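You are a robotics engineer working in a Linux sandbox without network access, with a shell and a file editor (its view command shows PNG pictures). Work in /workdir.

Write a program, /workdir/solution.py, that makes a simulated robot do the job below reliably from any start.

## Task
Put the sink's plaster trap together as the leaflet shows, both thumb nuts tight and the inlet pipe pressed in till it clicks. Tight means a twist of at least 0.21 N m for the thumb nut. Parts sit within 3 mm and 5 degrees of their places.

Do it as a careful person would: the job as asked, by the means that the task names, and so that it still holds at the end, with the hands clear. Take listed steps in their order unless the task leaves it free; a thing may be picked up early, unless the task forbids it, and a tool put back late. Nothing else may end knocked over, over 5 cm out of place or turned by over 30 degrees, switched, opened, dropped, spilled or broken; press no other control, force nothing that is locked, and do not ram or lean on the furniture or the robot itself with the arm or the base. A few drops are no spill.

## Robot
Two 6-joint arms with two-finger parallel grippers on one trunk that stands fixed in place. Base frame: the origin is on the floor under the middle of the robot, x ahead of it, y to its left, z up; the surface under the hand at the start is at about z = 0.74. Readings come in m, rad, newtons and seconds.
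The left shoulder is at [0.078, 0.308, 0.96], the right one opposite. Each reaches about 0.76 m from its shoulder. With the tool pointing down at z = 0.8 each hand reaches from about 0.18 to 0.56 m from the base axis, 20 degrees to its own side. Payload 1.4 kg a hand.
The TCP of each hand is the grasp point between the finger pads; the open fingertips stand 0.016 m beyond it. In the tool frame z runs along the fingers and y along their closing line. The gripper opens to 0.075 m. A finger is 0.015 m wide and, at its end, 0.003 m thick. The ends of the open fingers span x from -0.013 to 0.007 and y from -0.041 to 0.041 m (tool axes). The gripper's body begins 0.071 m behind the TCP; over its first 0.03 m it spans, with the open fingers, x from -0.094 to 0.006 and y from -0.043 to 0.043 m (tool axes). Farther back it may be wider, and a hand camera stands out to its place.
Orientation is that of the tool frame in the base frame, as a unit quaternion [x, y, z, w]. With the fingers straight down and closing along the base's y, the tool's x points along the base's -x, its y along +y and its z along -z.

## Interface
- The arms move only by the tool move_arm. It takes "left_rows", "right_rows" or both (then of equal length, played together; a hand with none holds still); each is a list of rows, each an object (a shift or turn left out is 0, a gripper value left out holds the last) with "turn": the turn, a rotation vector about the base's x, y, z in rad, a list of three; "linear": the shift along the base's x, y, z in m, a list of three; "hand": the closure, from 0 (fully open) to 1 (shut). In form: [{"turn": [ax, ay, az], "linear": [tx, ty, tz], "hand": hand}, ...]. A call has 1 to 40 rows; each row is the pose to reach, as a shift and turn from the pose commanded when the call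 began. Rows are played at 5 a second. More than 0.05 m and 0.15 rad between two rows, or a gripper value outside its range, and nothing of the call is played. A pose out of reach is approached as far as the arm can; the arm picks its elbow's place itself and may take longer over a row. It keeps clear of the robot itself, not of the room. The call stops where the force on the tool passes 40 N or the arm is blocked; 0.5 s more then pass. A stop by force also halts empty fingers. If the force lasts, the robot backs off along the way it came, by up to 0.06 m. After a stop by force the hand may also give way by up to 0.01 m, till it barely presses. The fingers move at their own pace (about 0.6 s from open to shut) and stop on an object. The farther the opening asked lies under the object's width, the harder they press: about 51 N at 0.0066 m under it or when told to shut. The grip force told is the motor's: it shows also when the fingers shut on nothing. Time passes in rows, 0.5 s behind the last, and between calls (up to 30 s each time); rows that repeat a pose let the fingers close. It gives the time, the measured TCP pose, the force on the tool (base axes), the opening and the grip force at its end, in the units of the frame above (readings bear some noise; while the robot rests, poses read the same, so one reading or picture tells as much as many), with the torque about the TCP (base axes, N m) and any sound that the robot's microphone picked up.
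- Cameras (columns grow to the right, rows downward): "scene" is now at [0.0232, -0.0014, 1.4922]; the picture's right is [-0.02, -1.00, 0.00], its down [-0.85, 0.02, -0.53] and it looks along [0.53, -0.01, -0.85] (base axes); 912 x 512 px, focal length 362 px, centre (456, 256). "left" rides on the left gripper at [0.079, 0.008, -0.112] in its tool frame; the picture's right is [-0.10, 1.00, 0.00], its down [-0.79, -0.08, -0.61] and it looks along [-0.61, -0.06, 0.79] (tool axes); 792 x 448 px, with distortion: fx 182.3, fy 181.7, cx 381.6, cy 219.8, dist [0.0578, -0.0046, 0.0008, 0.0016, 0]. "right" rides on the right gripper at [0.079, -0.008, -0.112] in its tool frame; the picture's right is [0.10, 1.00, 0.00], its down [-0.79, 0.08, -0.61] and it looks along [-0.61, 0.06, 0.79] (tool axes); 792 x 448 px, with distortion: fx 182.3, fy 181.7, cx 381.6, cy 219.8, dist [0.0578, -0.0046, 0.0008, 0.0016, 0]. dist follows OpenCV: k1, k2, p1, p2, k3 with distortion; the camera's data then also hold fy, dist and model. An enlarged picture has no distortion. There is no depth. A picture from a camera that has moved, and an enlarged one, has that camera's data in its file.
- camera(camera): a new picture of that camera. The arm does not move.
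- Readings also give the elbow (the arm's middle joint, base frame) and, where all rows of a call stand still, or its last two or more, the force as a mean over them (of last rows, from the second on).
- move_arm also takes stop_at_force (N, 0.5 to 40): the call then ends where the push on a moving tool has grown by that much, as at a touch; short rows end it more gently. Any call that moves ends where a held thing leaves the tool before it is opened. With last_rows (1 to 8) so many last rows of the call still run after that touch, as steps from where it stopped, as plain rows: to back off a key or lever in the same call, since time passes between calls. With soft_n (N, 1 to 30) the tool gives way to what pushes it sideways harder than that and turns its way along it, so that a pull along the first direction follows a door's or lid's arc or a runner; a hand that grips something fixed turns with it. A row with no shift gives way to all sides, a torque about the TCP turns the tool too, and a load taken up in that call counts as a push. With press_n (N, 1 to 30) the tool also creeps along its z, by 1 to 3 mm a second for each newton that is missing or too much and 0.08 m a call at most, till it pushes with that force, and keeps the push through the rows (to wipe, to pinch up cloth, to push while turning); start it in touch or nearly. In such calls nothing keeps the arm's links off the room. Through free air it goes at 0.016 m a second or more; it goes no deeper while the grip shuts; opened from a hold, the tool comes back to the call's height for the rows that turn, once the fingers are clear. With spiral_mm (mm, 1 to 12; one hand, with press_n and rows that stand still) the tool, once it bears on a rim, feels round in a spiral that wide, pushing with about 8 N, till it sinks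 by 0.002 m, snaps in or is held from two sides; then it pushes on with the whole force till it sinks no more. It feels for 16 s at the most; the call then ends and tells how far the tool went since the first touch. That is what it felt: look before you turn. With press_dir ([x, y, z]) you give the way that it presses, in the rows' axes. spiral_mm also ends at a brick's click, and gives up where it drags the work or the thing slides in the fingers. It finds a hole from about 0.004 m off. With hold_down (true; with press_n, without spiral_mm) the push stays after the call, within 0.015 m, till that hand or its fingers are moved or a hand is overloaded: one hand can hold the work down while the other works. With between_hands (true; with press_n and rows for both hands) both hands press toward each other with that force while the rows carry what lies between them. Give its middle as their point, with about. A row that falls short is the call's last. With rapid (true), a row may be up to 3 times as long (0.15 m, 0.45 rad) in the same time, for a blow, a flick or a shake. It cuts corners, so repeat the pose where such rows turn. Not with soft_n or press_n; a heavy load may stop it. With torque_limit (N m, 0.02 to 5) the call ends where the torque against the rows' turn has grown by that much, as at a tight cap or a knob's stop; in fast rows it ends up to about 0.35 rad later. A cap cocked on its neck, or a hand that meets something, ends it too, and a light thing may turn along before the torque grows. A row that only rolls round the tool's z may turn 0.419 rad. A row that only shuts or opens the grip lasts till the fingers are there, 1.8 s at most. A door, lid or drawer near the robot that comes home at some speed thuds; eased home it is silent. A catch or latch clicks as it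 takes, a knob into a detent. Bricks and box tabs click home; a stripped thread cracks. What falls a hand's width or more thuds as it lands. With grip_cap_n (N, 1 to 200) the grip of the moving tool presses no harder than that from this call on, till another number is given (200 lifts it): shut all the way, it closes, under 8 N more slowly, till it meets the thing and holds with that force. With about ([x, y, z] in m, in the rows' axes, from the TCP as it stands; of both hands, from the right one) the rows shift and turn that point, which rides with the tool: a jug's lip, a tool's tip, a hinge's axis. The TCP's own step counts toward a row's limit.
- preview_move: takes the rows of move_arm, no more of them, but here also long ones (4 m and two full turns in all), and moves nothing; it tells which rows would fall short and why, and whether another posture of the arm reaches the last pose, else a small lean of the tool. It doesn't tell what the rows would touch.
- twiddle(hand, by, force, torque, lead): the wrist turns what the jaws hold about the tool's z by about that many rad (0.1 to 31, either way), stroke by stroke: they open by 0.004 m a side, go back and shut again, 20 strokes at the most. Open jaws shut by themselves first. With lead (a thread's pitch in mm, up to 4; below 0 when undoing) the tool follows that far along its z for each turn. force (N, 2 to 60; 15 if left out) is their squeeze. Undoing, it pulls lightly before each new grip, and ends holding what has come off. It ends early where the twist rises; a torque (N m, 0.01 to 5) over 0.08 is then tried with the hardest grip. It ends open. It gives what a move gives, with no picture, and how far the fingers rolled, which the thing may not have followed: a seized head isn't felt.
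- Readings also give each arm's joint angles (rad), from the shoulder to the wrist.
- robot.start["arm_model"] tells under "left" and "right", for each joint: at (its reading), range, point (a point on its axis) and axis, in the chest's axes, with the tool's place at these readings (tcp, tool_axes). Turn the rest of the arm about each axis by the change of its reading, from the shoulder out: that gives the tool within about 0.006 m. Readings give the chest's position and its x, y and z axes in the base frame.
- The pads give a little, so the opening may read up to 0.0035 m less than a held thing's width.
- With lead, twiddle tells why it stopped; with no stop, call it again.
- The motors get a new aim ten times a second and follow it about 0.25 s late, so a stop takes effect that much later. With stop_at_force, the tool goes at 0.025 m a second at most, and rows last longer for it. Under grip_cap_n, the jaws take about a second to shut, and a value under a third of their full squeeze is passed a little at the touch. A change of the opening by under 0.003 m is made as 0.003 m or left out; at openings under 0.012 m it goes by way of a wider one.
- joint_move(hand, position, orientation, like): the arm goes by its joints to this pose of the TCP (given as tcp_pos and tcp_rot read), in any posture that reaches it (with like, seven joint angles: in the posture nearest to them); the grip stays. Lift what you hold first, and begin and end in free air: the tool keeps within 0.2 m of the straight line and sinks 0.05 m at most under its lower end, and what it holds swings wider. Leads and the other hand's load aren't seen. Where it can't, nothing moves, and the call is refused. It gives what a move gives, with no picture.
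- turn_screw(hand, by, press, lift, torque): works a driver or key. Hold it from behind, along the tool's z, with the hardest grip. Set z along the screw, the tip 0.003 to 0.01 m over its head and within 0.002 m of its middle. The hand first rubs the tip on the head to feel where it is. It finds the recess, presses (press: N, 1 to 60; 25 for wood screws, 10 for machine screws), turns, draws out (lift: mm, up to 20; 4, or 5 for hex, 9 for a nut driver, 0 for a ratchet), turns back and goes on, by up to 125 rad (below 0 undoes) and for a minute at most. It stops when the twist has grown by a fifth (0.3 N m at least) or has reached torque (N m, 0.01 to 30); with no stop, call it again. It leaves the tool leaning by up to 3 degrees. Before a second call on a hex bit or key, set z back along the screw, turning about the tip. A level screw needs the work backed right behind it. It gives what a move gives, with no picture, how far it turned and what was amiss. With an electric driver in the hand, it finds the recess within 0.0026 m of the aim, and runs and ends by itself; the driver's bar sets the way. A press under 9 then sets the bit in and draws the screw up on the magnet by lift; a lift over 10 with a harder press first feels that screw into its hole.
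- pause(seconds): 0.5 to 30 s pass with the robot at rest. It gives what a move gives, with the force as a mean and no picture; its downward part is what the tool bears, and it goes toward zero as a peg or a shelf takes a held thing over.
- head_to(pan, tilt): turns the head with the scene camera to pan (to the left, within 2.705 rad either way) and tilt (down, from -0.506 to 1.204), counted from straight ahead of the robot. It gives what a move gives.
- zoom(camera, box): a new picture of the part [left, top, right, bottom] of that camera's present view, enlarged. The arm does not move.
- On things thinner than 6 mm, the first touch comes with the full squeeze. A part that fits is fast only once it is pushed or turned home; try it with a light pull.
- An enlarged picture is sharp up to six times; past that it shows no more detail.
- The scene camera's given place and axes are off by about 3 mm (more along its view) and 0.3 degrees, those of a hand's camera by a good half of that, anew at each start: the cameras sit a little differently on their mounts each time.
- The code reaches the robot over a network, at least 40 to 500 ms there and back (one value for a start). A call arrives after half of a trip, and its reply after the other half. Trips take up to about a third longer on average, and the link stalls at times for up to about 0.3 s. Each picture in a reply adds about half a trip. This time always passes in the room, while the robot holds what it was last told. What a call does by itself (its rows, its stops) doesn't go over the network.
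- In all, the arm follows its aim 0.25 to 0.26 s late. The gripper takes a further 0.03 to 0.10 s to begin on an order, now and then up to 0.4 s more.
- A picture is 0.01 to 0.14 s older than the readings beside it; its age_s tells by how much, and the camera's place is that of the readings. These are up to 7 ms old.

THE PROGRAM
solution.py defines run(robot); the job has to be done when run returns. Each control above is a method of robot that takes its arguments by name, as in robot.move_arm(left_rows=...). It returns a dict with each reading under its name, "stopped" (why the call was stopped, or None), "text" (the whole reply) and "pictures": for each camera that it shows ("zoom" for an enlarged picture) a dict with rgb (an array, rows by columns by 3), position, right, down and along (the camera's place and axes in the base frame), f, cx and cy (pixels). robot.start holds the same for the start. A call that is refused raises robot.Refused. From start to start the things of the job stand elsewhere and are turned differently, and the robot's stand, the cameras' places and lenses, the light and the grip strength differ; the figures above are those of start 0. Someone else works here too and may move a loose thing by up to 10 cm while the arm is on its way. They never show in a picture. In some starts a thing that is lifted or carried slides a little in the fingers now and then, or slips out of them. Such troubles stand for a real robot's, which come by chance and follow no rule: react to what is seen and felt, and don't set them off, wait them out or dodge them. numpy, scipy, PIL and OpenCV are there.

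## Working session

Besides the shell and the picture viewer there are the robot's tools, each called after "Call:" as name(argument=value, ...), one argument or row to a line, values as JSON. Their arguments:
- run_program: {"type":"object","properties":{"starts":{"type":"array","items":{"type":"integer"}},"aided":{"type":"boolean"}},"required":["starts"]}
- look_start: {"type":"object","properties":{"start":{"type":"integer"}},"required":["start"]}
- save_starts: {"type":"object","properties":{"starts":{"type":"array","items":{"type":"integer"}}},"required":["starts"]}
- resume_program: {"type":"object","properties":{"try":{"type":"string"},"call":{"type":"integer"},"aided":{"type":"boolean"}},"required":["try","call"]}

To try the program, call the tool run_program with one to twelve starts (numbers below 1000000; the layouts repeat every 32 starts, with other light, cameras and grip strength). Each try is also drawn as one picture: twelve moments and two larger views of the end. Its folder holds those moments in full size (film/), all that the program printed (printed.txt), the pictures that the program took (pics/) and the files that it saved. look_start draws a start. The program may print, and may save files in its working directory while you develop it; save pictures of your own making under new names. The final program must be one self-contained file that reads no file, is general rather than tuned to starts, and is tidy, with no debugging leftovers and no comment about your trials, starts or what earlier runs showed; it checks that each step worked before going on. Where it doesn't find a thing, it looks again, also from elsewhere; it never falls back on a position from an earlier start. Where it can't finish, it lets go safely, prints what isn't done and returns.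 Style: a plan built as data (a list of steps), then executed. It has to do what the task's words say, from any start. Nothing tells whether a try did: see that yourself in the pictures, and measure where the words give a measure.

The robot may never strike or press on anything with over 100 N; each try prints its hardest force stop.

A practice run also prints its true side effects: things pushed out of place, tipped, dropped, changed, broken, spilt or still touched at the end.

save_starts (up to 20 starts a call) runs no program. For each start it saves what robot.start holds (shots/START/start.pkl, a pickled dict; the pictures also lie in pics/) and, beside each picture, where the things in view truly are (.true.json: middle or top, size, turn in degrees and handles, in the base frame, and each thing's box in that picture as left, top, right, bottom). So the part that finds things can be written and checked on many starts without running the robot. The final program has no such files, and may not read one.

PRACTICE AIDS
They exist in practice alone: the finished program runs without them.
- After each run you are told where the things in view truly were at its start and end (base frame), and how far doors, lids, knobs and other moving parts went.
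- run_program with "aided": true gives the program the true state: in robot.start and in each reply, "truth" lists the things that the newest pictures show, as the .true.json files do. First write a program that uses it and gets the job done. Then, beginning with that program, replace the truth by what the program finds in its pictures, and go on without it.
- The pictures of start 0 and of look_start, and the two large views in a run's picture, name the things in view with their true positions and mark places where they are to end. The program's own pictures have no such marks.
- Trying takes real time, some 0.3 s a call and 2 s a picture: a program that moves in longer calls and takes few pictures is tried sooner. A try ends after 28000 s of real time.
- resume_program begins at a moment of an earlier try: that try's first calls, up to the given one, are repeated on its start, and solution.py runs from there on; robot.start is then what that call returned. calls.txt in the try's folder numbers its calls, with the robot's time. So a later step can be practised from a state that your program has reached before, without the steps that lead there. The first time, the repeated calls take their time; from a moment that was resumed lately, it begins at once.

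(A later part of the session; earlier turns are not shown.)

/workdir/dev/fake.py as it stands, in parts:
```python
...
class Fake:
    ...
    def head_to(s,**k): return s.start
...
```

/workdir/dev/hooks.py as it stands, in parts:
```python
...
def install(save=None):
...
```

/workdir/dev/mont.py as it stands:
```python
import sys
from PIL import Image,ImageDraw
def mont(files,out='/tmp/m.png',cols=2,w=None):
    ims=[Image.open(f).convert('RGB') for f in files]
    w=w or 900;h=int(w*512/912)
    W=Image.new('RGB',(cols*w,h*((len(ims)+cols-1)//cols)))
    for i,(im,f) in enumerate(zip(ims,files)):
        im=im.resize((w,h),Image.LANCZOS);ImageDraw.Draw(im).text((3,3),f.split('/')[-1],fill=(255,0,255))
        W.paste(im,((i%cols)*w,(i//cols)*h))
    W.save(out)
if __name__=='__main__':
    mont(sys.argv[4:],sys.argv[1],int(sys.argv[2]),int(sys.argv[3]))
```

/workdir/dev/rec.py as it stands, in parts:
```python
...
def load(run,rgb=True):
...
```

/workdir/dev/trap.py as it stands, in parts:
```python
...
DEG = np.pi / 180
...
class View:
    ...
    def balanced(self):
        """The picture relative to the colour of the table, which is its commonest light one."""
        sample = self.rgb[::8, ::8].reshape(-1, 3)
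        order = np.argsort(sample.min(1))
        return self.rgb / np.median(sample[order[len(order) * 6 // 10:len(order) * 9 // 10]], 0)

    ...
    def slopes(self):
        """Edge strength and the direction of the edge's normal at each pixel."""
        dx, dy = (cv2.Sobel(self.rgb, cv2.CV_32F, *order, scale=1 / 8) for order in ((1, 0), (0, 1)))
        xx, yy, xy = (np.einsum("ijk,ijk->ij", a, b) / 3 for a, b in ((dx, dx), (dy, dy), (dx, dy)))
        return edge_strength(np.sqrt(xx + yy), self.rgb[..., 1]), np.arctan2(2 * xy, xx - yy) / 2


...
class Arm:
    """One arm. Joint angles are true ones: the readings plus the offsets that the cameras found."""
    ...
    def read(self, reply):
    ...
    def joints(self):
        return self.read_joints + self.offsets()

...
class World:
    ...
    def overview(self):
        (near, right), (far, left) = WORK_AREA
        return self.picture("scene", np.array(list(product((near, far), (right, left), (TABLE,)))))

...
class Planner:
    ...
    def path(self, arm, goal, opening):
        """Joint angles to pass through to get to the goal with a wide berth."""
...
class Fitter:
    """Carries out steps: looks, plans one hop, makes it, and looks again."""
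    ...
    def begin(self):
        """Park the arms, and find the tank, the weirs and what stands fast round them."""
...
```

```bash
cd /workdir; cat src/h_job.py
```

```text
# ---------------------------------------------------------------- skills

THREAD_START, PITCH, FLAT = 6 * MM, 1 * MM, 45
SNUG, TIGHT = 0.18, 0.37
CLICKS = {"click", "snap"}
MOST_HOPS, MOST_TROUBLES = 16, 8


class Fitter:
    """Carries out steps: looks, plans one hop, makes it, and looks again."""

    def __init__(self, robot):
        self.world = World(robot)
        self.planner, self.tank = Planner(self.world), self.world.tank
        self.unsurveyed = list(self.world.arms.values())
        self.origin = None

    # ---- moving and looking

    def begin(self):
        """Park the arms, and find the tank, the weirs and what stands fast round them."""
        world = self.world
        for arm in world.arms.values():
            arm.go([tucked(arm.joints()), PARK])
        world.turn_head(0.0, 1.0)
        view = world.overview()
        for parts in ([self.tank], world.weirs):
            world.locate(view, parts)
            if not any(part.known() for part in parts):
                self.hunt(parts[0])
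        world.find_fixtures(world.wide_view())
        world.locate(view, [part for part in world.loose_parts if not part.known()])
        world.find_table(view)

    def travel(self, arm, goal, opening=None):
        arm.go(self.planner.path(arm, goal, opening or arm.opening), opening=opening)

    def rise(self, arm, height):
        """Draw the hand up as far as it reaches; a stretched arm draws it in a little as well."""
        tools = np.array([shifted(arm.target(), Z * up) for up in np.linspace(0, height, 11)])
        elbow, wrist = arm.links(arm.joints())[1:3, :3, 3]
        inward = (elbow - wrist) * (1, 1, 0) / np.linalg.norm(elbow - wrist)
        tools = shifted(tools, np.clip(10 * MM - arm.reach(tools)[1], 0, 0.02)[:, None] * inward)
        _, spare, room = arm.reach(tools)
        within, arm.trim = np.cumprod((spare > 2 * MM) & (room > 0.02))[1:].sum(), np.zeros(3)
        if within:
            arm.slide(tools[within], free=False)

    def hover(self, arm, point, distances, roll=0.0):
        """Bring the hand to where its camera looks at a point."""
        tools = np.array([pose(point) @ hold_at((0, 0, 0), heading, lean) @ pose(-Z * back)
                          for heading, lean, back in product(range(0, 360, 15), range(0, 61, 10), distances)])
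        cost = self.planner.terrain().grasp_cost(arm, shifted(tools, -Z * 0.04), 0.04, 0.04)
        q = arm.reach(tools)[0]
        cost += 10 * np.linalg.norm(tools[:, :3, 3] - point, axis=1) + 3 * np.abs(q[:, 5] - roll)
        if not np.isfinite(cost).any():
            raise Trouble(f"the {arm.side} hand finds no place to look from")
        self.travel(arm, q[cost.argmin()], 0.04)

    def survey(self, arm):
        """Two looks at the tank from well above it, which show how the arm's joints are set."""
        for roll in (-0.6, 0.6):
            self.hover(arm, self.tank.middle(), (0.14, 0.18, 0.22), roll)
            if not any(self.world.look(arm.side, [self.world.face(self.tank)], margin=0.04)):
                raise Trouble(f"the {arm.side} hand's camera does not show the tank")

    def hunt(self, part):
        """Look for a part from elsewhere: with the hands' cameras, at one patch of the table after another.
        Until the table is mapped, the hands stay high."""
        for arm, y in zip(self.world.arms.values(), (0.17, -0.2)):
            for x in (0.33, 0.5, 0.65):
                if self.world.table:
                    self.hover(arm, np.array([x, y, TABLE]), (0.22, 0.26, 0.3))
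                else:
                    arm.go([tucked([0.4])])
                patch = np.array([(x - 0.14, y - 0.22), (x + 0.14, y + 0.22)])
                view = self.world.picture(arm.side, np.array(list(product(*patch.T, [TABLE]))))
                self.world.find(self.world.search(view, patch), part)
                if part.known():
                    break
            self.travel(arm, PARK)
            if part.known():
                return
        raise Trouble(f"the {part.name} is nowhere to be seen")

    def sight(self, arm, needed, also=(), margin=0.012):
        """Measure parts with the hand's camera. Of the needed ones the first must show; it may hide the others."""
        for part, shows in zip(needed, self.world.look(arm.side, [*needed, *also], margin)):
            if shows is False or (shows is None and part is needed[0]):
                raise Trouble(f"the {part.name} is not where it was")

    def guides(self):
        """The parts that show where the seats are."""
        return list(dict.fromkeys([self.world.face(self.tank), self.tank]))

    # ---- carrying

    def grips(self, arm, part, skew=0.0):
        """Whether the fingers have stopped at the part's width."""
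        return -3.5 * MM < arm.opening + MM - self.planner.handlings[part.name].width < (3.5 + skew / 2) * MM

    def check_grip(self, arm):
        if not self.grips(arm, arm.held):
            part, arm.held = arm.held, None
            part.lose()
            raise Trouble(f"the {part.name} is not in the fingers")

    def take(self, hop):
        arm, part, how = hop.arm, hop.part, hop.grasp

        def grip_pose(height):
            return shifted(part.steadied() @ how.take, Z * height)

        self.travel(arm, arm.solve(grip_pose(APPROACH)), self.planner.handlings[part.name].width + how.play)
        self.sight(arm, [self.world.face(part)], margin=0.025)
        arm.settle(grip_pose(0.02), 4 * MM)
        self.sight(arm, [self.world.face(part)])
        arm.settle(grip_pose(0), 3 * MM)
        if gap(arm.pose(), grip_pose(0))[0] > 7 * MM:
            raise Trouble(f"the fingers do not get round the {part.name}")
        taken = inv(arm.pose()) @ part.steadied()
        arm.grip(0)
        if not self.grips(arm, part, how.skew):
            raise Trouble(f"the fingers miss the {part.name}")
        arm.held = part
        part.put(arm.pose() @ shifted(inv(how.hold), (apply(taken @ how.take, PAD) - PAD) * (1, 0, 1)),
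                 gripped(2 + how.skew / 15, 3 + how.skew / 4), arm, PAD)

    def lift(self, arm, height):
        self.rise(arm, height)
        self.check_grip(arm)
        self.sight(arm, [arm.held])

    def release(self, arm, T, deviations, parent=None):
        """Open the fingers and note that the part is left at T."""
        part, arm.held = arm.held, None
        arm.grip(self.planner.handlings[part.name].width + RELEASE_PLAY)
        part.put(T, deviations, parent)

    def set_down(self, arm, goal):
        part, lift = arm.held, self.planner.handlings[arm.held.name].lift

        def tool_at(height):
            return shifted(goal, Z * height) @ inv(part.relative())

        self.travel(arm, arm.solve(tool_at(lift)))
        self.check_grip(arm)
        self.world.look(arm.side, [part])
        arm.slide(tool_at(-2 * MM), 0.008, free=False)
        if arm.error()[2] < -9 * MM:
            raise Trouble(f"the {part.name} does not come down to the table")
        self.release(arm, goal, loose(3, 3))
        self.rise(arm, lift)

    def drag(self, arm, goal):
        self.rise(arm, 3 * MM)
        arm.slide(shifted(goal, Z * 3 * MM) @ inv(self.tank.relative()), 0.01, free=False)
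        arm.slide(goal @ inv(self.tank.relative()), free=False)
        self.release(arm, goal, loose(6, 4))
        self.rise(arm, 0.045)

    # ---- fitting

    def height(self, step):
        """How far the step's part is above its seat."""
        return (inv(self.tank.pose()) @ step.part.pose())[2, 3] - step.seat[2, 3]

    def tool_over(self, hop, height, turn=0.0):
        """The tool's pose with the held part at a height above its seat, turned clockwise by some degrees."""
        goal = shifted(hop.goal, Z * (height + hop.step.seat[2, 3] - hop.goal[2, 3]))
        return self.tank.pose() @ goal @ spin(Z, -turn * DEG) @ inv(hop.part.relative())

    def enter(self, hop):
        """Bring the held part into the mouth of its seat; a nut is turned on by half a turn."""
        arm, part, step = hop.arm, hop.part, hop.step
        turn = -90 * (step.fasten == "screw")
        self.travel(arm, arm.solve(self.tool_over(hop, step.hover, turn)))
        self.check_grip(arm)
        self.sight(arm, [part, self.world.face(self.tank)])
        for attempt in range(4):
            arm.slide(self.tool_over(hop, step.mouth + 7 * MM, turn), free=False)
            self.sight(arm, [part], self.guides())
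            self.world.look("scene", [part] + self.guides())
            heights = step.mouth + np.r_[np.linspace(6, -6, 12), np.linspace(-6, -14, 8)] * MM
            arm.shake([self.tool_over(hop, max(height, -4 * MM), turn) for height in heights], 0.6 + 0.2 * attempt)
            if turn:
                arm.bear([self.tool_over(hop, THREAD_START, turn * (1 - 2 * share)) for share in eased(15)],
                         3, part.middle())
            elif step.inside < self.height(step) < step.mouth - 3 * MM:
                arm.take_up(Z)
                arm.shake([arm.target()] * 4, 0.8)
            self.check_grip(arm)
            if self.height(step) < step.inside:
                return
            self.rise(arm, 0.025)
        raise Trouble(f"the {part.name} does not go in")

    def lower(self, hop):
        arm, step, drop = hop.arm, hop.step, hop.goal[2, 3] - hop.step.seat[2, 3]
        arm.slide(self.tool_over(hop, drop - 2 * MM), 0.008, free=False)
        stuck = self.height(step) > drop + 6 * MM
        self.release(arm, self.tank.pose() @ shifted(hop.goal, Z * (stuck * self.height(step) - drop)),
                     spread((0.7, 0.7, 1.5 + 4 * stuck), 0.7), self.tank)
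        self.rise(arm, step.hover - drop - 0.03)

    def stroke(self, arm, nut, stops, force, limit):
        """Roll the open fingers back round a nut, grip it and turn it on from stop to stop (degrees) till the
        twist passes a limit, bearing down so that the tank stays put. Returns the last twist and stop."""
        def tool(roll):
            top = apply(nut.pose(), Z * NUT_HEIGHT * MM)
            out = top - arm.links(PARK)[0, :3, 3]
            return hold_at(top / MM, np.arctan2(out[1], out[0]) / DEG - roll, 0)

        def rolls(start, end, pace):
            return [tool(start + (end - start) * share) for share in eased(abs(end - start) / pace)]

        arm.bear(rolls(arm.roll(), stops[0], 15), 0, nut.middle())
        self.tank.put(self.tank.pose(), loose(1.5, 4), pivot=nut.middle())
        self.world.belief.doubt(nut.name, spread((0, 0, 0.7), 0))
        self.sight(arm, [self.world.lid], [nut])
        arm.slide(tool(stops[0]), free=False)
        arm.grip(0)
        if not self.grips(arm, nut):
            raise Trouble(f"the fingers miss the {nut.name}")
        point = between(nut.pose(), self.tank.pose(), 0.25)[:3, 3]
        arm.bear([tool(stops[0])] * 4, np.linspace(0.25, 1, 4) * force, point)
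        for start, stop in zip(stops, stops[1:]):
            twist = arm.roll_torque(arm.bear(rolls(start, stop, 12), force, point))
            if twist > limit:
                break
        nut.local[2, 3] = max(nut.local[2, 3] - (stop - stops[0]) / 360 * PITCH, (RIM + LID_THICKNESS) * MM)
        arm.bear([arm.pose()] * 3, np.linspace(0.6, 0, 3) * force, point)
        arm.grip(0.044)
        return twist, stop

    def screw(self, hop):
        """Run a nut down in long strokes, then take it by its flats till two short ones in a row are hard."""
        arm, nut, step = hop.arm, hop.part, hop.step
        self.release(arm, self.tank.pose() @ shifted(hop.goal, Z * self.height(step)),
                     spread((0.3, 0.3, 1), 0.3), self.tank)
        twist, stop, tight = 0.0, 0, 0
        for _ in range(30):
            if twist < SNUG:
                force = 10 if self.height(step) < 4 * MM else 4
                twist, stop = self.stroke(arm, nut, np.arange(-90, 91, FLAT), force, SNUG)
            else:
                twist, stop = self.stroke(arm, nut, stop % FLAT + np.arange(-FLAT, 1, 15), 24, TIGHT)
                tight = tight + 1 if twist > TIGHT else 0
            if tight == 2:
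                return self.rise(arm, 0.03)
        raise Trouble(f"the {nut.name} does not get tight")

    def press(self, hop):
        """Push harder and harder till the part is heard to click."""
        arm, part, step = hop.arm, hop.part, hop.step
        self.world.sounds.clear()
        for force in (5, 12, 18, 22, 26, 30, 34):
            arm.bear([self.tool_over(hop, self.height(step) - MM)] * 4, force, part.middle())
            if clicked := CLICKS & set(self.world.sounds):
                break
        arm.bear([arm.pose()] * 3, np.linspace(0.6, 0, 3) * force, part.middle())
        self.release(arm, self.tank.pose() @ hop.goal, spread((1, 1, 3), 2), self.tank)
        self.rise(arm, 0.035)
        if not clicked:
            raise Trouble(f"the {part.name} does not click")

    # ---- one step

    def make(self, hop):
        arm, part, step = hop.arm, hop.part, hop.step
        entered = step and step.entered()
        if arm.held is not part:
            self.origin = None if part.parent else part.steadied()
            self.take(hop)
            if part is self.tank:
                return self.drag(arm, hop.goal)
            if not entered:
                self.lift(arm, step.hover if self.origin is None and step else self.planner.handlings[part.name].lift)
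        if not step:
            return self.set_down(arm, hop.goal)
        if entered:
            hop.goal = hop.goal @ spin(Z, yaw_of(inv(self.tank.pose() @ hop.goal) @ part.pose()))
        else:
            self.enter(hop)
        getattr(self, step.fasten)(hop)
        self.world.look(arm.side, list(dict.fromkeys(self.guides() + [part])))

    def seated(self, step):
        """Whether the step's part is on its seat, as far as a close picture shows."""
        if step.part.parent is not self.tank:
            return False
        view = self.world.picture("scene", surface(self.tank, coarse=True), 0.03)
        for guide in self.guides():
            if guide is not step.part:
                self.world.measure(view, guide)
        if self.world.measure(view, step.part) is False:
            step.part.lose()
            return False
        aside, above, turn = step.off()
        return np.hypot(aside, max(above, 0)) < 3 * MM and turn < 5 * DEG

    def withdraw(self, keep):
        """Park the arms. Unless told to keep it, a hand first puts back what it holds."""
        for arm in self.world.arms.values():
            if arm.held:
                with suppress(Trouble):
                    self.check_grip(arm)
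            if arm.held is self.tank:
                self.release(arm, self.tank.pose(), loose(6, 4))
            elif arm.held and self.origin is None:
                self.release(arm, arm.held.pose(), spread(3, 4), self.tank)
            elif arm.held:
                self.rise(arm, 0.1)
                if not keep:
                    self.set_down(arm, self.origin)
            if np.abs(arm.joints() - PARK).max() > 0.1:
                if not arm.held:
                    arm.grip(min(arm.opening + 0.012, FULL_OPENING))
                    self.rise(arm, 0.05)
                self.travel(arm, PARK)

    def advance(self, steps):
        """Look, and make the next hop towards the steps. Returns the step that it has completed, if any."""
        self.world.take_stock()
        if not self.tank.known():
            self.hunt(self.tank)
        while self.unsurveyed:
            self.survey(self.unsurveyed[0])
            self.travel(self.unsurveyed.pop(0), PARK)
        self.planner.easiest_first(steps)
        if not steps[0].part.known():
            self.hunt(steps[0].part)
        hop = self.planner.next_hop(steps)
        self.planner.failures.append(hop)
        self.make(hop)
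        self.planner.failures.pop()
        self.travel(hop.arm, PARK)
        return hop.step if hop.step and self.seated(hop.step) else None

    def complete_one(self, steps):
        """Complete one of the steps that are due; the later ones have a say in where things are put."""
        troubles = 0
        for _ in range(MOST_HOPS):
            try:
                self.withdraw(keep=troubles % 2)
                if step := self.advance(steps):
                    return step
            except Trouble as trouble:
                print(f"Trying again: {trouble}.")
                troubles += 1
            if troubles == MOST_TROUBLES:
                break
        raise Trouble("too many tries")


def run(robot):
    fitter = Fitter(robot)
    plan = assembly(fitter.world)
    steps = list(plan)
    try:
        fitter.begin()
        while steps:
            step = fitter.complete_one(steps)
            steps.remove(step)
            print(f"Done: {step.name}.")
        steps = [step for step in plan if not fitter.seated(step)]
    except (Trouble, robot.Refused) as trouble:
        print(f"Stopping: {trouble}.")
        with suppress(Trouble, robot.Refused):
            fitter.withdraw(keep=False)
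    print("Not done: " + "; ".join(step.name for step in steps) if steps else "The trap is put together.")
```

```bash
cd /workdir; cat dev/hooks.py dev/fake.py dev/tstock.py dev/tplan.py dev/head.py dev/build.py; cat solution.py
```

```text
"""Development logging and overlays, patched onto trap.py."""
import sys,time,pickle,os,numpy as np,cv2,trap
from trap import *
from PIL import Image
np.set_printoptions(precision=1,suppress=True,linewidth=170)
KEEP={'dir':None,'depth':0}
def short(T): return '(%.1f %.1f %.1f y%.1f t%.1f)'%(*(T[:3,3]*1000),yaw_of(T)/DEG,tilt_of(T)/DEG)
def say(*a): print('  '*KEEP['depth']+' '.join(map(str,a)))
def overlay(view,items,path):
    im=np.clip(view.rgb,0,255).astype(np.uint8).copy()
    for pixels,col in items:
        for u in pixels:
            if abs(u).max()<3000: cv2.circle(im,(int(u[0]*16),int(u[1]*16)),14,col,-1,cv2.LINE_AA,4)
    Image.fromarray(im).save(path,quality=88)
def show(h,tank):
    if h is None: return 'NONE'
    t=h.part.pose()@h.grasp.take;g=(h.goal if h.step is None else tank.pose()@h.goal);gt=g@h.grasp.hold
    return '%s %s take%s q%s spare %.0f -> %s %s q%s spare %.0f'%(h.arm.side,h.part.name+(' skew %d'%h.grasp.skew if h.grasp.skew else ''),short(t@spin(Y,np.pi)),h.arm.reach(t)[0]/DEG//1,h.arm.reach(t)[1]*1000,'seat' if h.step else 'spot',short(g),h.arm.reach(gt)[0]/DEG//1,h.arm.reach(gt)[1]*1000)
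def wrap(cls,name,before=None,after=None):
    if not hasattr(cls,name): return
    f=getattr(cls,name)
    def g(self,*a,**k):
        if before: say(before(self,*a,**k));KEEP['depth']+=1
        try: r=f(self,*a,**k)
        except Trouble as e:
            if not getattr(e,'told',0): say('TROUBLE',name,e);e.told=1
            raise
        finally: KEEP['depth']-=bool(before)
        if after:
            m=after(self,r,*a,**k)
            if m: say(m)
        return r
    setattr(cls,name,g)
def armstate(a,r,what):
    n=getattr(a.world.robot,'n',0);s='%s #%d %s at %s err %s'%(what,n,a.side[0],a.pose()[:3,3]*1000,(a.pose()-a.target())[:3,3]*1000)
    if r: s+=' F %s w %.1f'%(np.array(r[a.side+'_wrist_force']),a.opening*1000)+(' STOP '+r['stopped'] if r['stopped'] else '')
    if r and r.get('heard'): s+=' sound '+str(r['heard'])
    w=a.world
    if a.held and a.held is not w.tank and w.tank.local is not None and a.held.local is not None:
        T=inv(w.tank.pose())@a.held.pose()
        if np.abs(T[:2,3]).max()<.1: s+=' in tank '+short(T)
    return s
def install(save=None):
    KEEP['dir']=save
    fit0=World.fit;pic0=World.picture
    def picture(self,*a,**k):
        v=pic0(self,*a,**k);v.n=getattr(self.robot,'n',0);v.items=[];return v
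    def fit(self,view,part):
        pred=self.prediction(view,part)[0]();f=fit0(self,view,part)
        if f is None: say('. #%d %s %s: none'%(getattr(view,'n',0),view.camera,part.name));return f
        if KEEP['dir'] and hasattr(view,'n'):
            solids=[c.cell_contents for c in self.hider(view,[part]).__closure__][0]
            names={id(p.shape):p.name for p in self.parts}
            pickle.dump(dict(n=view.n,part=part.name,camera=view.camera,pred=pred,C=f.C,support=f.support,cov=1.5*self.belief.uncertainty(*self.prediction(view,part))+np.diag(spread(.3,.15)**2),cam=self.camera_pose(view.camera,view.reported),solids=[(names.get(id(sh)) or (sh.boxes,sh.tubes),T) for sh,T in solids]),open(KEEP['dir']+'/fits.pkl','ab'))
        m=part.shape.middle;d=(apply(f.C,m)-apply(pred,m))@self.camera_pose(view.camera,view.reported)[:3,:3].T
        say('. #%d %s %s: sup %.2f shown %.2f d %s r %.1f'%(getattr(view,'n',0),view.camera,part.name,f.support,f.shown,d*1000,part.shape.turn_between(pred,f.C)/DEG))
        if KEEP['dir'] and hasattr(view,'items'):
            view.items=[i for i in view.items if i[2] is not part]+[(edge_model(view,part.shape,f.C,self.hider(view,[part]))[0],(255,0,255) if f.support>SEEN else (255,0,0),part)]
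            overlay(view,[i[:2] for i in view.items],'%s/o%04d.jpg'%(KEEP['dir'],view.n))
        return f
    World.fit=fit;World.picture=picture
    for name in('go','slide','shake','grip','bear'): wrap(Arm,name,after=lambda s,r,*a,name=name,**k:armstate(s,r,name))
    if not hasattr(trap,'Fitter'): return
    for name in('take','lift','seat','set_down','drag','release','survey','enter','lower','stroke','screw','press','withdraw','hunt','seated'): wrap(Fitter,name,before=lambda s,*a,name=name,**k:name.upper())
    wrap(Fitter,'make',before=lambda s,h:'HOP '+show(h,s.tank))
    wrap(Arm,'roll_torque',after=lambda s,r,reply:'> %.0f:%.2f'%(s.roll(),r))
    wrap(Fitter,'seated',after=lambda s,r,step:step.part.parent is s.tank and 'off %s %s %s'%(step.part.name,np.array(step.off())/(MM,MM,DEG),r))
    wrap(Fitter,'survey',after=lambda s,r,a:'offsets %s base %s'%(a.offsets()/DEG,a.belief[a.side+' base']/spread(1,1)))
    wrap(World,'take_stock',before=lambda s,*a:'STOCK',after=lambda s,r,*a:'known '+' '.join(p.name+short(p.pose()) for p in s.known())+' clutter %d'%len(s.clutter))
def checkpoint(f,extra=None):
    r=f.world.robot;f.world.robot=None;pickle.dump((f,extra),open('ck_%d.pkl'%r.n,'wb'));f.world.robot=r;say('CHECKPOINT',r.n)
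def restore(run,n,robot):
    f,extra=pickle.load(open('/workdir/runs/%s/ck_%d.pkl'%(run,n),'rb'));f.world.robot=robot;robot.n=n;f.planner=Planner(f.world)
    if not hasattr(f,'unsurveyed'): f.unsurveyed,f.origin=[],None
    class Stub: start=pickle.load(open('/workdir/shots/0/start.pkl','rb'))
    for p,q in zip(f.world.parts,World(Stub).parts): p.shape,p.rests,p.sway=q.shape,(q.rests if len(q.rests) else p.rests),q.sway
    return f,extra
def fits(run,folder=None):
    """The dumped fits of a run, each with its view() and hidden()."""
    import rec
    class Stub: start=pickle.load(open('/workdir/shots/0/start.pkl','rb'))
    shapes={p.name:p.shape for p in World(Stub).parts};L=rec.load('/workdir/runs/'+run)
    first=len(open('/workdir/runs/'+run+'/calls.txt').readlines())-(len(L)-1);out=[];f=open((folder or '/workdir/runs/'+run+'/ov')+'/fits.pkl','rb')
    while True:
        try: d=pickle.load(f)
        except EOFError: return out
        def solid(x):
            if isinstance(x,str): return shapes[x]
            s=Shape();s.boxes,s.tubes=x;return s
        d['shape']=shapes[d['part']]
        d['view']=lambda d=d:View(d['camera'],list(rec.filled(L[d['n']-first][2])['pictures'].values())[0])
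        d['hidden']=lambda points,d=d:np.any([solid(x).hides(apply(T,points),T[:3,3]) for x,T in d['solids']],0)
        out.append(d)
def truth(w,*names):
    r=w.call('camera',camera='scene');T=r.get('truth') or [];T=T if isinstance(T,list) else T.get('things',[])
    tank=[t for t in T if t['name']=='trap tank']
    if not tank: return say('truth: no tank')
    B=on_table(*tank[0]['centre'][:2],tank[0]['yaw']*DEG)@pose((-.0135,0,0))
    say('TRUTH tank',tank[0]['centre'],tank[0]['yaw'],tank[0]['tilt'],'|',' '.join('%s %s y%s t%s'%(t['name'],apply(inv(B),t['centre'])*1000,t['yaw'],t['tilt']) for t in T if any(n in t['name'] for n in names) and np.abs(apply(inv(B),t['centre'])[:2]).max()<.1))
def harness(robot,resume=None,skip=(),checks=True,upto=9):
    """Runs the real job with logging; resume=(run,n) goes on from a checkpoint."""
    import rec,traceback
    out=sys.stdout;sys.stdout=open('log.txt','w',buffering=1);os.mkdir('ov');install('ov');robot=rec.Recorder(robot)
    stock=World.take_stock;box={}
    def take_stock(w):
        if checks and not box.pop('fresh',0): checkpoint(box['f'],box['steps'])
        stock(w)
    World.take_stock=take_stock
    try:
        if resume:
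            f,steps=restore(*resume,robot);box['fresh']=1;new=assembly(f.world)
            if isinstance(steps,list):
                steps=[s for s in new if s.name in [x.name for x in steps]]
            else: steps=[s for s in new if s.part.parent is not f.tank]
        else: f=Fitter(robot);steps=assembly(f.world);f.begin()
        steps[:]=[s for s in steps if s.part.name not in skip];box.update(f=f,steps=steps)
        while steps and steps[0].number<=upto: s=f.complete_one(steps);steps.remove(s);print('DONE',s.name,'#%d'%robot.n,time.strftime('%H:%M:%S'),'cpu %.0f'%time.process_time())
        if not steps: print('FINAL',[f.seated(s) for s in assembly(f.world) if s.part.name not in skip])
    except Exception: traceback.print_exc(limit=-3,file=sys.stdout)
"""A stand-in robot that serves crops of one logged overview, for testing the finding offline."""
import numpy as np,cv2,rec
class Fake:
    Refused=RuntimeError
    def __init__(s,run):
        L=rec.load(run);s.n=0
        pics=[(n,rec.filled(r)) for n,k,r in L[1:] if r.get('pictures')]
        s.wide=[r for n,r in pics if n=='camera'][0];s.over=[r for n,r in pics if n=='zoom'][0];s.truth=s.over.get('truth')
        s.start=dict([r for n,k,r in L if 't' in r][-1]);s.start['pictures']={c:dict(p,rgb=np.zeros((512,912,3) if c=='scene' else (448,792,3),np.uint8)) for c,p in L[0][2]['pictures'].items()}
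    def head_to(s,**k): return s.start
    def camera(s,camera): s.n+=1;return s.wide
    def zoom(s,camera,box):
        s.n+=1;w=s.wide['pictures']['scene'];o=s.over['pictures']['zoom'];k=912/(box[2]-box[0])
        p=dict(w,f=w['f']*k,cx=(w['cx']-box[0])*k,cy=(w['cy']-box[1])*k)
        def warp(q,mode):
            a=p['f']/q['f'];M=np.array([[a,0,p['cx']-.5-a*(q['cx']-.5)],[0,a,p['cy']-.5-a*(q['cy']-.5)]])
            return cv2.warpAffine(q['rgb'],M,(912,512),flags=cv2.INTER_CUBIC),cv2.warpAffine(np.ones((512,912),np.float32),M,(912,512))
        a,_=warp(w,0);b,m=warp(o,0);p['rgb']=np.where(m[...,None]>.99,b,a)
        return {'pictures':{'zoom':p}}
import os;os.environ['OMP_NUM_THREADS']='1'
import sys,time,pickle,io,contextlib
from trap import *
import trap;trap.FOUND=.3
import hooks,fake
from PIL import Image
hooks.install()
for run in sys.argv[1:]:
    f=fake.Fake('/workdir/runs/'+run);F=Fitter(f);w=F.world;Arm.go=lambda *a,**k:None;t=time.time();buf=io.StringIO()
    with contextlib.redirect_stdout(buf):
        F.begin();w.take_stock()
    open('/tmp/'+run+'.txt','w').write(buf.getvalue())
    print(run,'%.0fs'%(time.time()-t),'missing',[p.name for p in w.parts if p.local is None],'table',w.table[1].ravel()*1000,'clutter',len(w.clutter),'leaflet',w.leaflet.local is not None and hooks.short(w.leaflet.pose()))
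    v=w.overview();C=inv(w.camera_pose('scene',v.reported));fr,(lo,hi)=w.table
    ring=np.vstack([np.linspace(a,b,80) for a,b in(([*lo,0],[lo[0],hi[1],0]),([*lo,0],[hi[0],lo[1],0]),([*hi,0],[lo[0],hi[1],0]),([*hi,0],[hi[0],lo[1],0]))])
    hooks.overlay(v,[(v.outline(p.shape,C@p.pose(),.006)[1],(255,0,255)) for p in w.known()]+[(v.pixels(C@fr,ring),(0,255,0)),(v.pixels(C,w.clutter),(0,0,255))],'/tmp/'+run+'.jpg')
    w.robot=None;pickle.dump(w,open('/tmp/'+run+'.pkl','wb'))
"""tplan.py world...: plans whole jobs offline; name:seed scatters the small parts anew."""
import os;os.environ['OMP_NUM_THREADS']='1'
import sys,time,pickle
from trap import *
import hooks
def brief(h,P):
    t=h.part.pose()@h.grasp.take;g=(h.goal if h.step is None else P.tank.pose()@h.goal);gt=g@h.grasp.hold;tl=lambda T:tilt_of(T@spin(Y,np.pi))/DEG
    sk=h.grasp.skew
    return '%s:%s(%.0f%s s%.0f)>%s(%.0f s%.0f)'%(h.arm.side[0].upper(),h.part.name.split()[0],tl(t),' skew%.0f'%sk if sk>1 else '',h.arm.reach(t)[1]*1000,('seat+%.0f'%((h.goal-h.step.seat)[2,3]*1000)).replace('+0','') if h.step else '%.0f,%.0f,%s'%(*g[:2,3]*1000,'y%.0f'%(yaw_of(g)/DEG) if h.part.name in('tank','lid') else 'ly' if tilt_of(g)>1 else 'up'),tl(gt),h.arm.reach(gt)[1]*1000)
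def scatter(w,rng):
    fam2=abs(abs(yaw_of(w.tank.pose()))-np.pi)<.5;parts=[w.basket,*w.nuts,w.pipe]
    for p in parts: p.lose()
    for p in parts:
        while True:
            x,y=(rng.uniform(.24,.45),rng.uniform(-.23,.17)) if fam2 else (rng.uniform(.26,.7 if p in w.nuts else .66),w.tank.pose()[1,3]-rng.uniform(.12,.25))
            T=on_table(x,y,rng.uniform(0,6.3))@(lying(p.shape,83*DEG) if p is w.pipe else np.eye(4))
            if w.on_top(T[:3,3],.025) and Terrain(*map(surface,w.known())).cost(T[None],surface(p,np.eye(4),True),(1,1,1,1,0))[0]==0: break
        p.put(T,loose(1,1))
def plan(name):
    run,*seed=name.split(':');w=pickle.load(open('/tmp/009_start%s.pkl'%run,'rb'))
    for side in SIDES*(run in('2','11')): w.belief.mean[w.belief.slices[side+' base'].start]=w.weirs[1].pose()[0,3]-.66
    if seed: scatter(w,np.random.default_rng(int(seed[0])))
    f=Fitter.__new__(Fitter);f.world,f.tank=w,w.tank;P=f.planner=Planner(w);steps=assembly(w);out=[];worst=0
    for a in w.arms.values(): a.read_joints=PARK.copy()
    while steps and len(out)<30:
        t=time.time();P.easiest_first(steps);s=steps[0]
        if not s.part.known(): out.append('MISSING '+s.part.name);steps.pop(0);continue
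        try: h=P.next_hop(steps)
        except Trouble: out.append('NONE '+s.part.name+hooks.short(s.part.pose()));steps.pop(0);continue
        worst=max(worst,time.time()-t);out.append(brief(h,P))
        if h.step: h.part.put(w.tank.pose()@s.seat,spread(1,1),w.tank);steps.pop(0)
        else: h.part.put(h.goal,loose(1,1))
    return '== %s (%d hops, %.0fs) '%(name,len(out),worst)+' '.join(out if '-v' in sys.argv else [o for o in out if o[:2] not in('L:','R:')])
if __name__=='__main__':
    from multiprocessing import Pool
    for l in Pool(2).imap(plan,[a for a in sys.argv[1:] if a[0]!='-']): print(l,flush=True)
import os;os.environ['OMP_NUM_THREADS']='1'
import sys; sys.path.insert(0,'/workdir/dev')
from trap import *
import rec,hooks,time,traceback
"""build.py [dev]: concatenates src/*.py into /workdir/dev/trap.py; with 'final' also into solution.py"""
import glob,sys
text='\n\n'.join(open(f).read().rstrip('\n')+'\n' for f in sorted(glob.glob('/workdir/src/*.py')))
open('/workdir/dev/trap.py','w').write(text)
if 'final' in sys.argv: open('/workdir/solution.py','w').write(text)
print(len(text.splitlines()),'lines')
import os;os.environ['OMP_NUM_THREADS']='1'
import sys; sys.path.insert(0,'/workdir/dev')
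from trap import *
import rec,hooks,time,traceback
def run(robot): hooks.harness(robot)
```

```bash
cd /workdir/dev; cat > /tmp/t1.py <<'EOF'
import os;os.environ['OMP_NUM_THREADS']='1'
import sys;sys.path.insert(0,'/workdir/dev')
from trap import *
import hooks,fake,traceback
hooks.install()
f=fake.Fake('/workdir/runs/'+sys.argv[1]);F=Fitter(f);w=F.world;Arm.go=lambda *a,**k:None
print({k:a.joints()/DEG//1 for k,a in w.arms.items()})
try: F.begin()
except Exception: traceback.print_exc(limit=-2)
EOF
python3 /tmp/t1.py 032_start3 2>&1 | head -30; python3 /tmp/t1.py 009_start3 2>&1 | head -12
```

```text
Traceback (most recent call last):
  File "/workdir/dev/trap.py", line 1086, in picture
    self.call("pause", seconds=3)
    ~~~~~~~~~^^^^^^^^^^^^^^^^^^^^
  File "/workdir/dev/trap.py", line 1049, in call
    reply = getattr(self.robot, name)(**arguments)
            ~~~~~~~^^^^^^^^^^^^^^^^^^
AttributeError: 'Fake' object has no attribute 'pause'
{'left': array([-52., -12.,  99.,  82.,  89.,   2.]), 'right': array([ 50.,  67.,  46.,  28.,  66., -26.])}
. #3 scene tank: sup 0.49 shown 0.84 d [-0.7  0.8  0.7] r 1.9
. #3 scene tank: sup 0.49 shown 0.84 d [-0.7  0.8  0.7] r 1.9
HUNT
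{'left': array([-55.,   3.,  96.,  79.,  90.,  -1.]), 'right': array([-48.,  -5.,  98.,  86.,  90.,   7.])}
. #3 scene tank: sup 0.48 shown 1.00 d [-1.   1.   1.1] r 2.0
. #3 scene tank: sup 0.48 shown 1.00 d [-1.   1.   1.1] r 2.0
. #4 scene tank: sup 0.31 shown 1.00 d [-1.2 -2.   1.4] r 1.9
. #4 scene tank: sup 0.31 shown 1.00 d [-1.2 -2.   1.4] r 1.9
. #4 scene tank: sup 0.30 shown 1.00 d [ -0.8 -28.2   2.7] r 1.7
. #4 scene tank: sup 0.31 shown 1.00 d [-1.1 -2.   1.3] r 1.9
. #5 scene blue weir: sup 0.46 shown 1.00 d [ 3.9 -1.9 -1.4] r 1.1
. #5 scene blue weir: sup 0.46 shown 1.00 d [ 4.1 -1.8 -1.6] r 1.2
. #6 scene blue weir: sup 0.26 shown 1.00 d [-1.7  1.1 -0.3] r 6.4
. #6 scene blue weir: sup 0.38 shown 1.00 d [21.6  2.7 -0.2] r 6.6
. #6 scene blue weir: sup 0.44 shown 1.00 d [18.6  0.9  4.6] r 11.4
```

```bash
cd /workdir/dev; python3 - <<'EOF'
s=open('fake.py').read()
s=s.replace("s.start=dict([r for n,k,r in L if 't' in r][-1])","first=[i for i,(n,k,r) in enumerate(L) if n=='zoom'][0];s.start=dict([r for n,k,r in L[:first] if 't' in r][-1])")
s=s.replace("    def head_to(s,**k): return s.start","    def head_to(s,**k): return s.start\n    def pause(s,**k): return s.start")
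open('fake.py','w').write(s)
EOF
(python3 tstock.py 032_start3 032_start5 032_start2 > /tmp/a.txt 2>&1 &  python3 tstock.py 032_start10 032_start11 032_start7 > /tmp/b.txt 2>&1; wait); sleep 5; cat /tmp/a.txt /tmp/b.txt
```

```text
032_start3 17s missing [] table [-339.3 -863.3  495.9 -331. ] clutter 642 leaflet (760.9 -120.9 739.7 y-87.7 t28.9)
032_start5 19s missing [] table [-333.8 -879.7  504.8 -224. ] clutter 589 leaflet (664.8 2.2 739.7 y-97.0 t28.9)
032_start2 16s missing [] table [ 206.5 -240.3  885.2  224.8] clutter 0 leaflet (546.9 -187.1 740.3 y176.6 t29.2)
032_start10 13s missing [] table [-287.3 -862.3  546.  -272.6] clutter 235 leaflet (686.9 10.2 739.7 y-91.4 t28.9)
032_start11 14s missing [] table [-885.4 -235.  -214.3  261.8] clutter 0 leaflet (518.8 -218.5 740.4 y-178.8 t29.2)
032_start7 15s missing [] table [-285.4 -865.2  549.6 -327.5] clutter 243 leaflet (762.6 -9.2 739.8 y-88.1 t28.9)
```

```bash
cd /workdir/dev; python3 mont.py /tmp/m.jpg 2 800 /tmp/032_start3.jpg /tmp/032_start5.jpg /tmp/032_start2.jpg /tmp/032_start10.jpg /tmp/032_start11.jpg /tmp/032_start7.jpg
```

```text
(no output)
```

View /tmp/m.jpg

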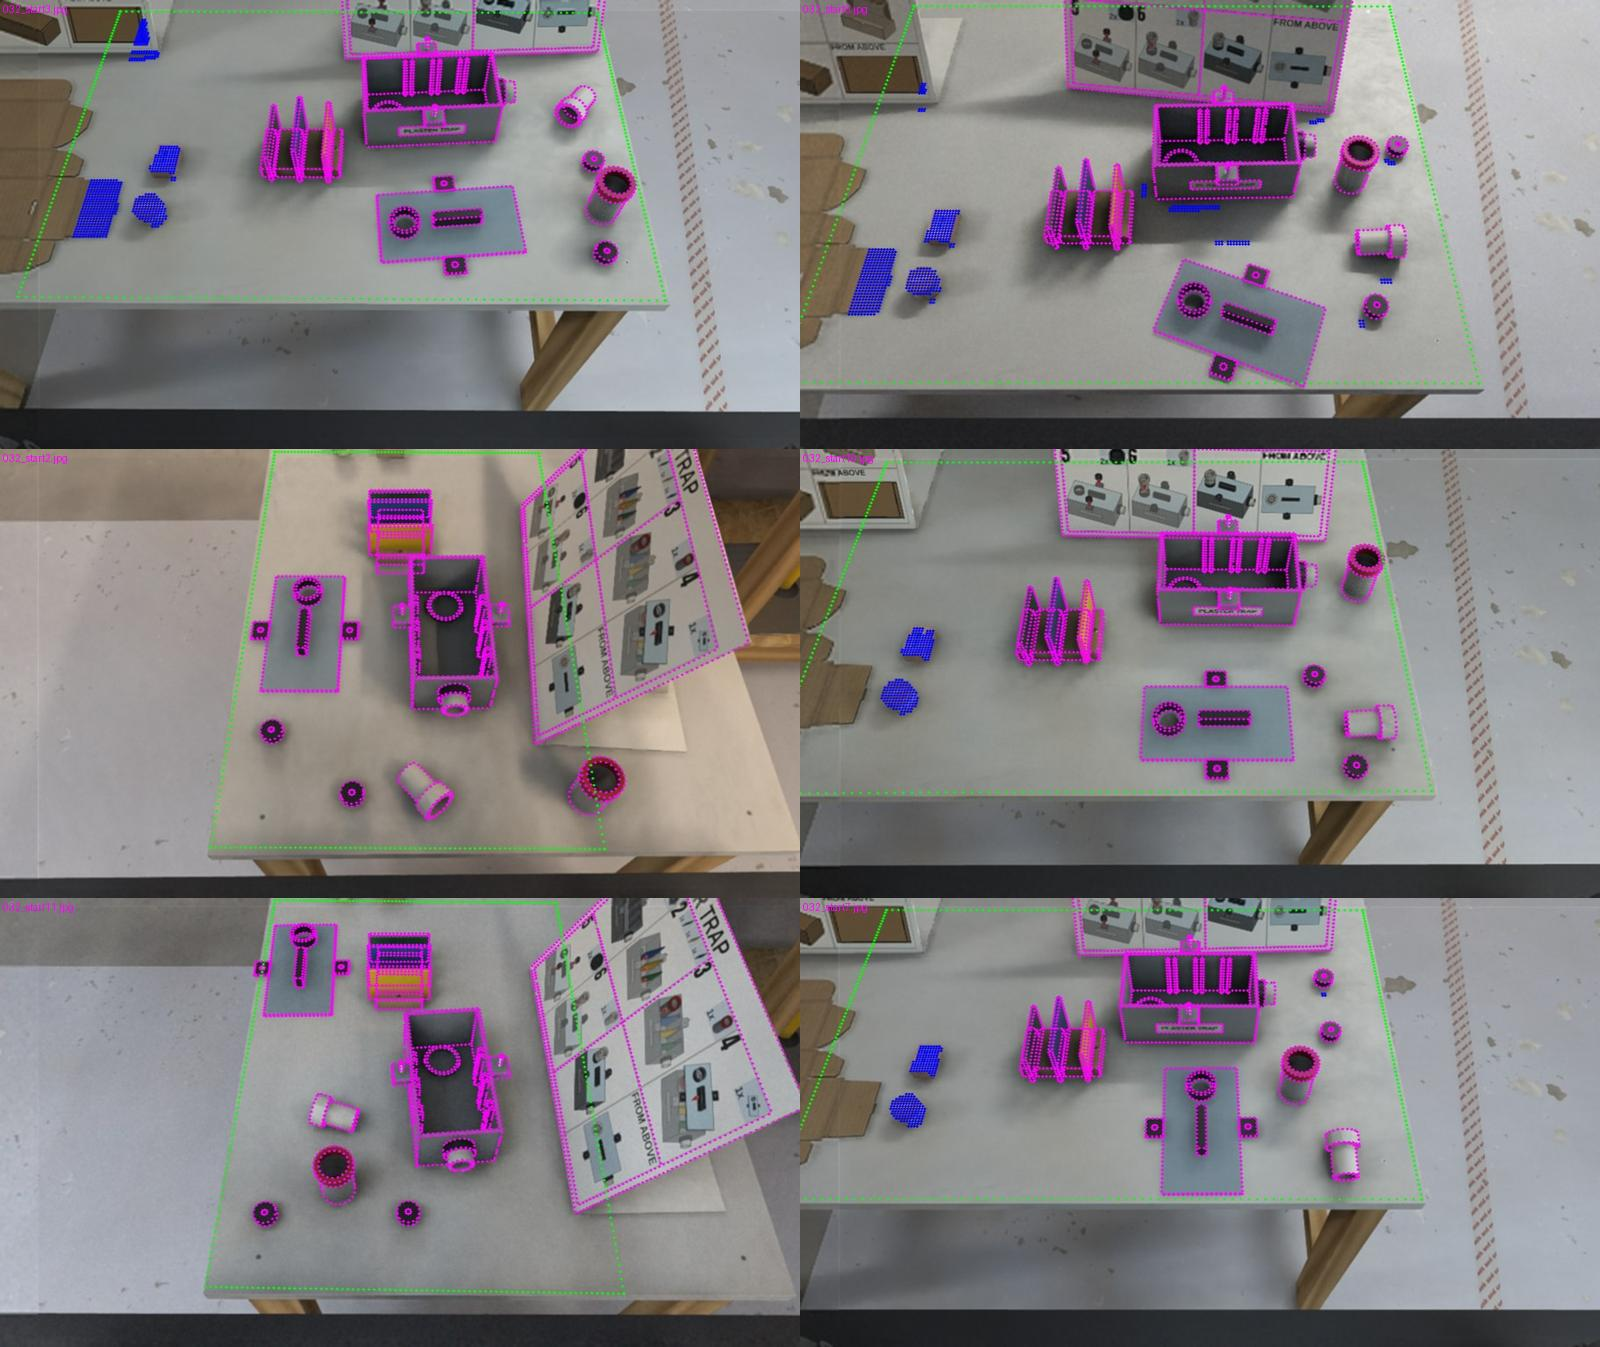

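```bash
cd /workdir/dev; python3 - <<'EOF'
import os;os.environ['OMP_NUM_THREADS']='1'
from trap import *
import fake,pickle
from PIL import Image
out=[]
for run in('032_start5','032_start7'):
    w=pickle.load(open('/tmp/%s.pkl'%run,'rb'));w.robot=fake.Fake('/workdir/runs/'+run)
    v=w.overview();im=v.balanced()
    a=np.clip(v.rgb,0,255).astype(np.uint8).copy()
    a[np.ptp(im,axis=2)>.2]=(0,255,0);a[v.slopes()[0]>.8]=(255,0,0);a[im.max(2)<.35]=(0,0,255);a[im.max(2)<.2]=(0,255,255)
    out.append(a)
Image.fromarray(np.vstack(out)).save('/tmp/m.png')
EOF
```

```text
(no output)
```

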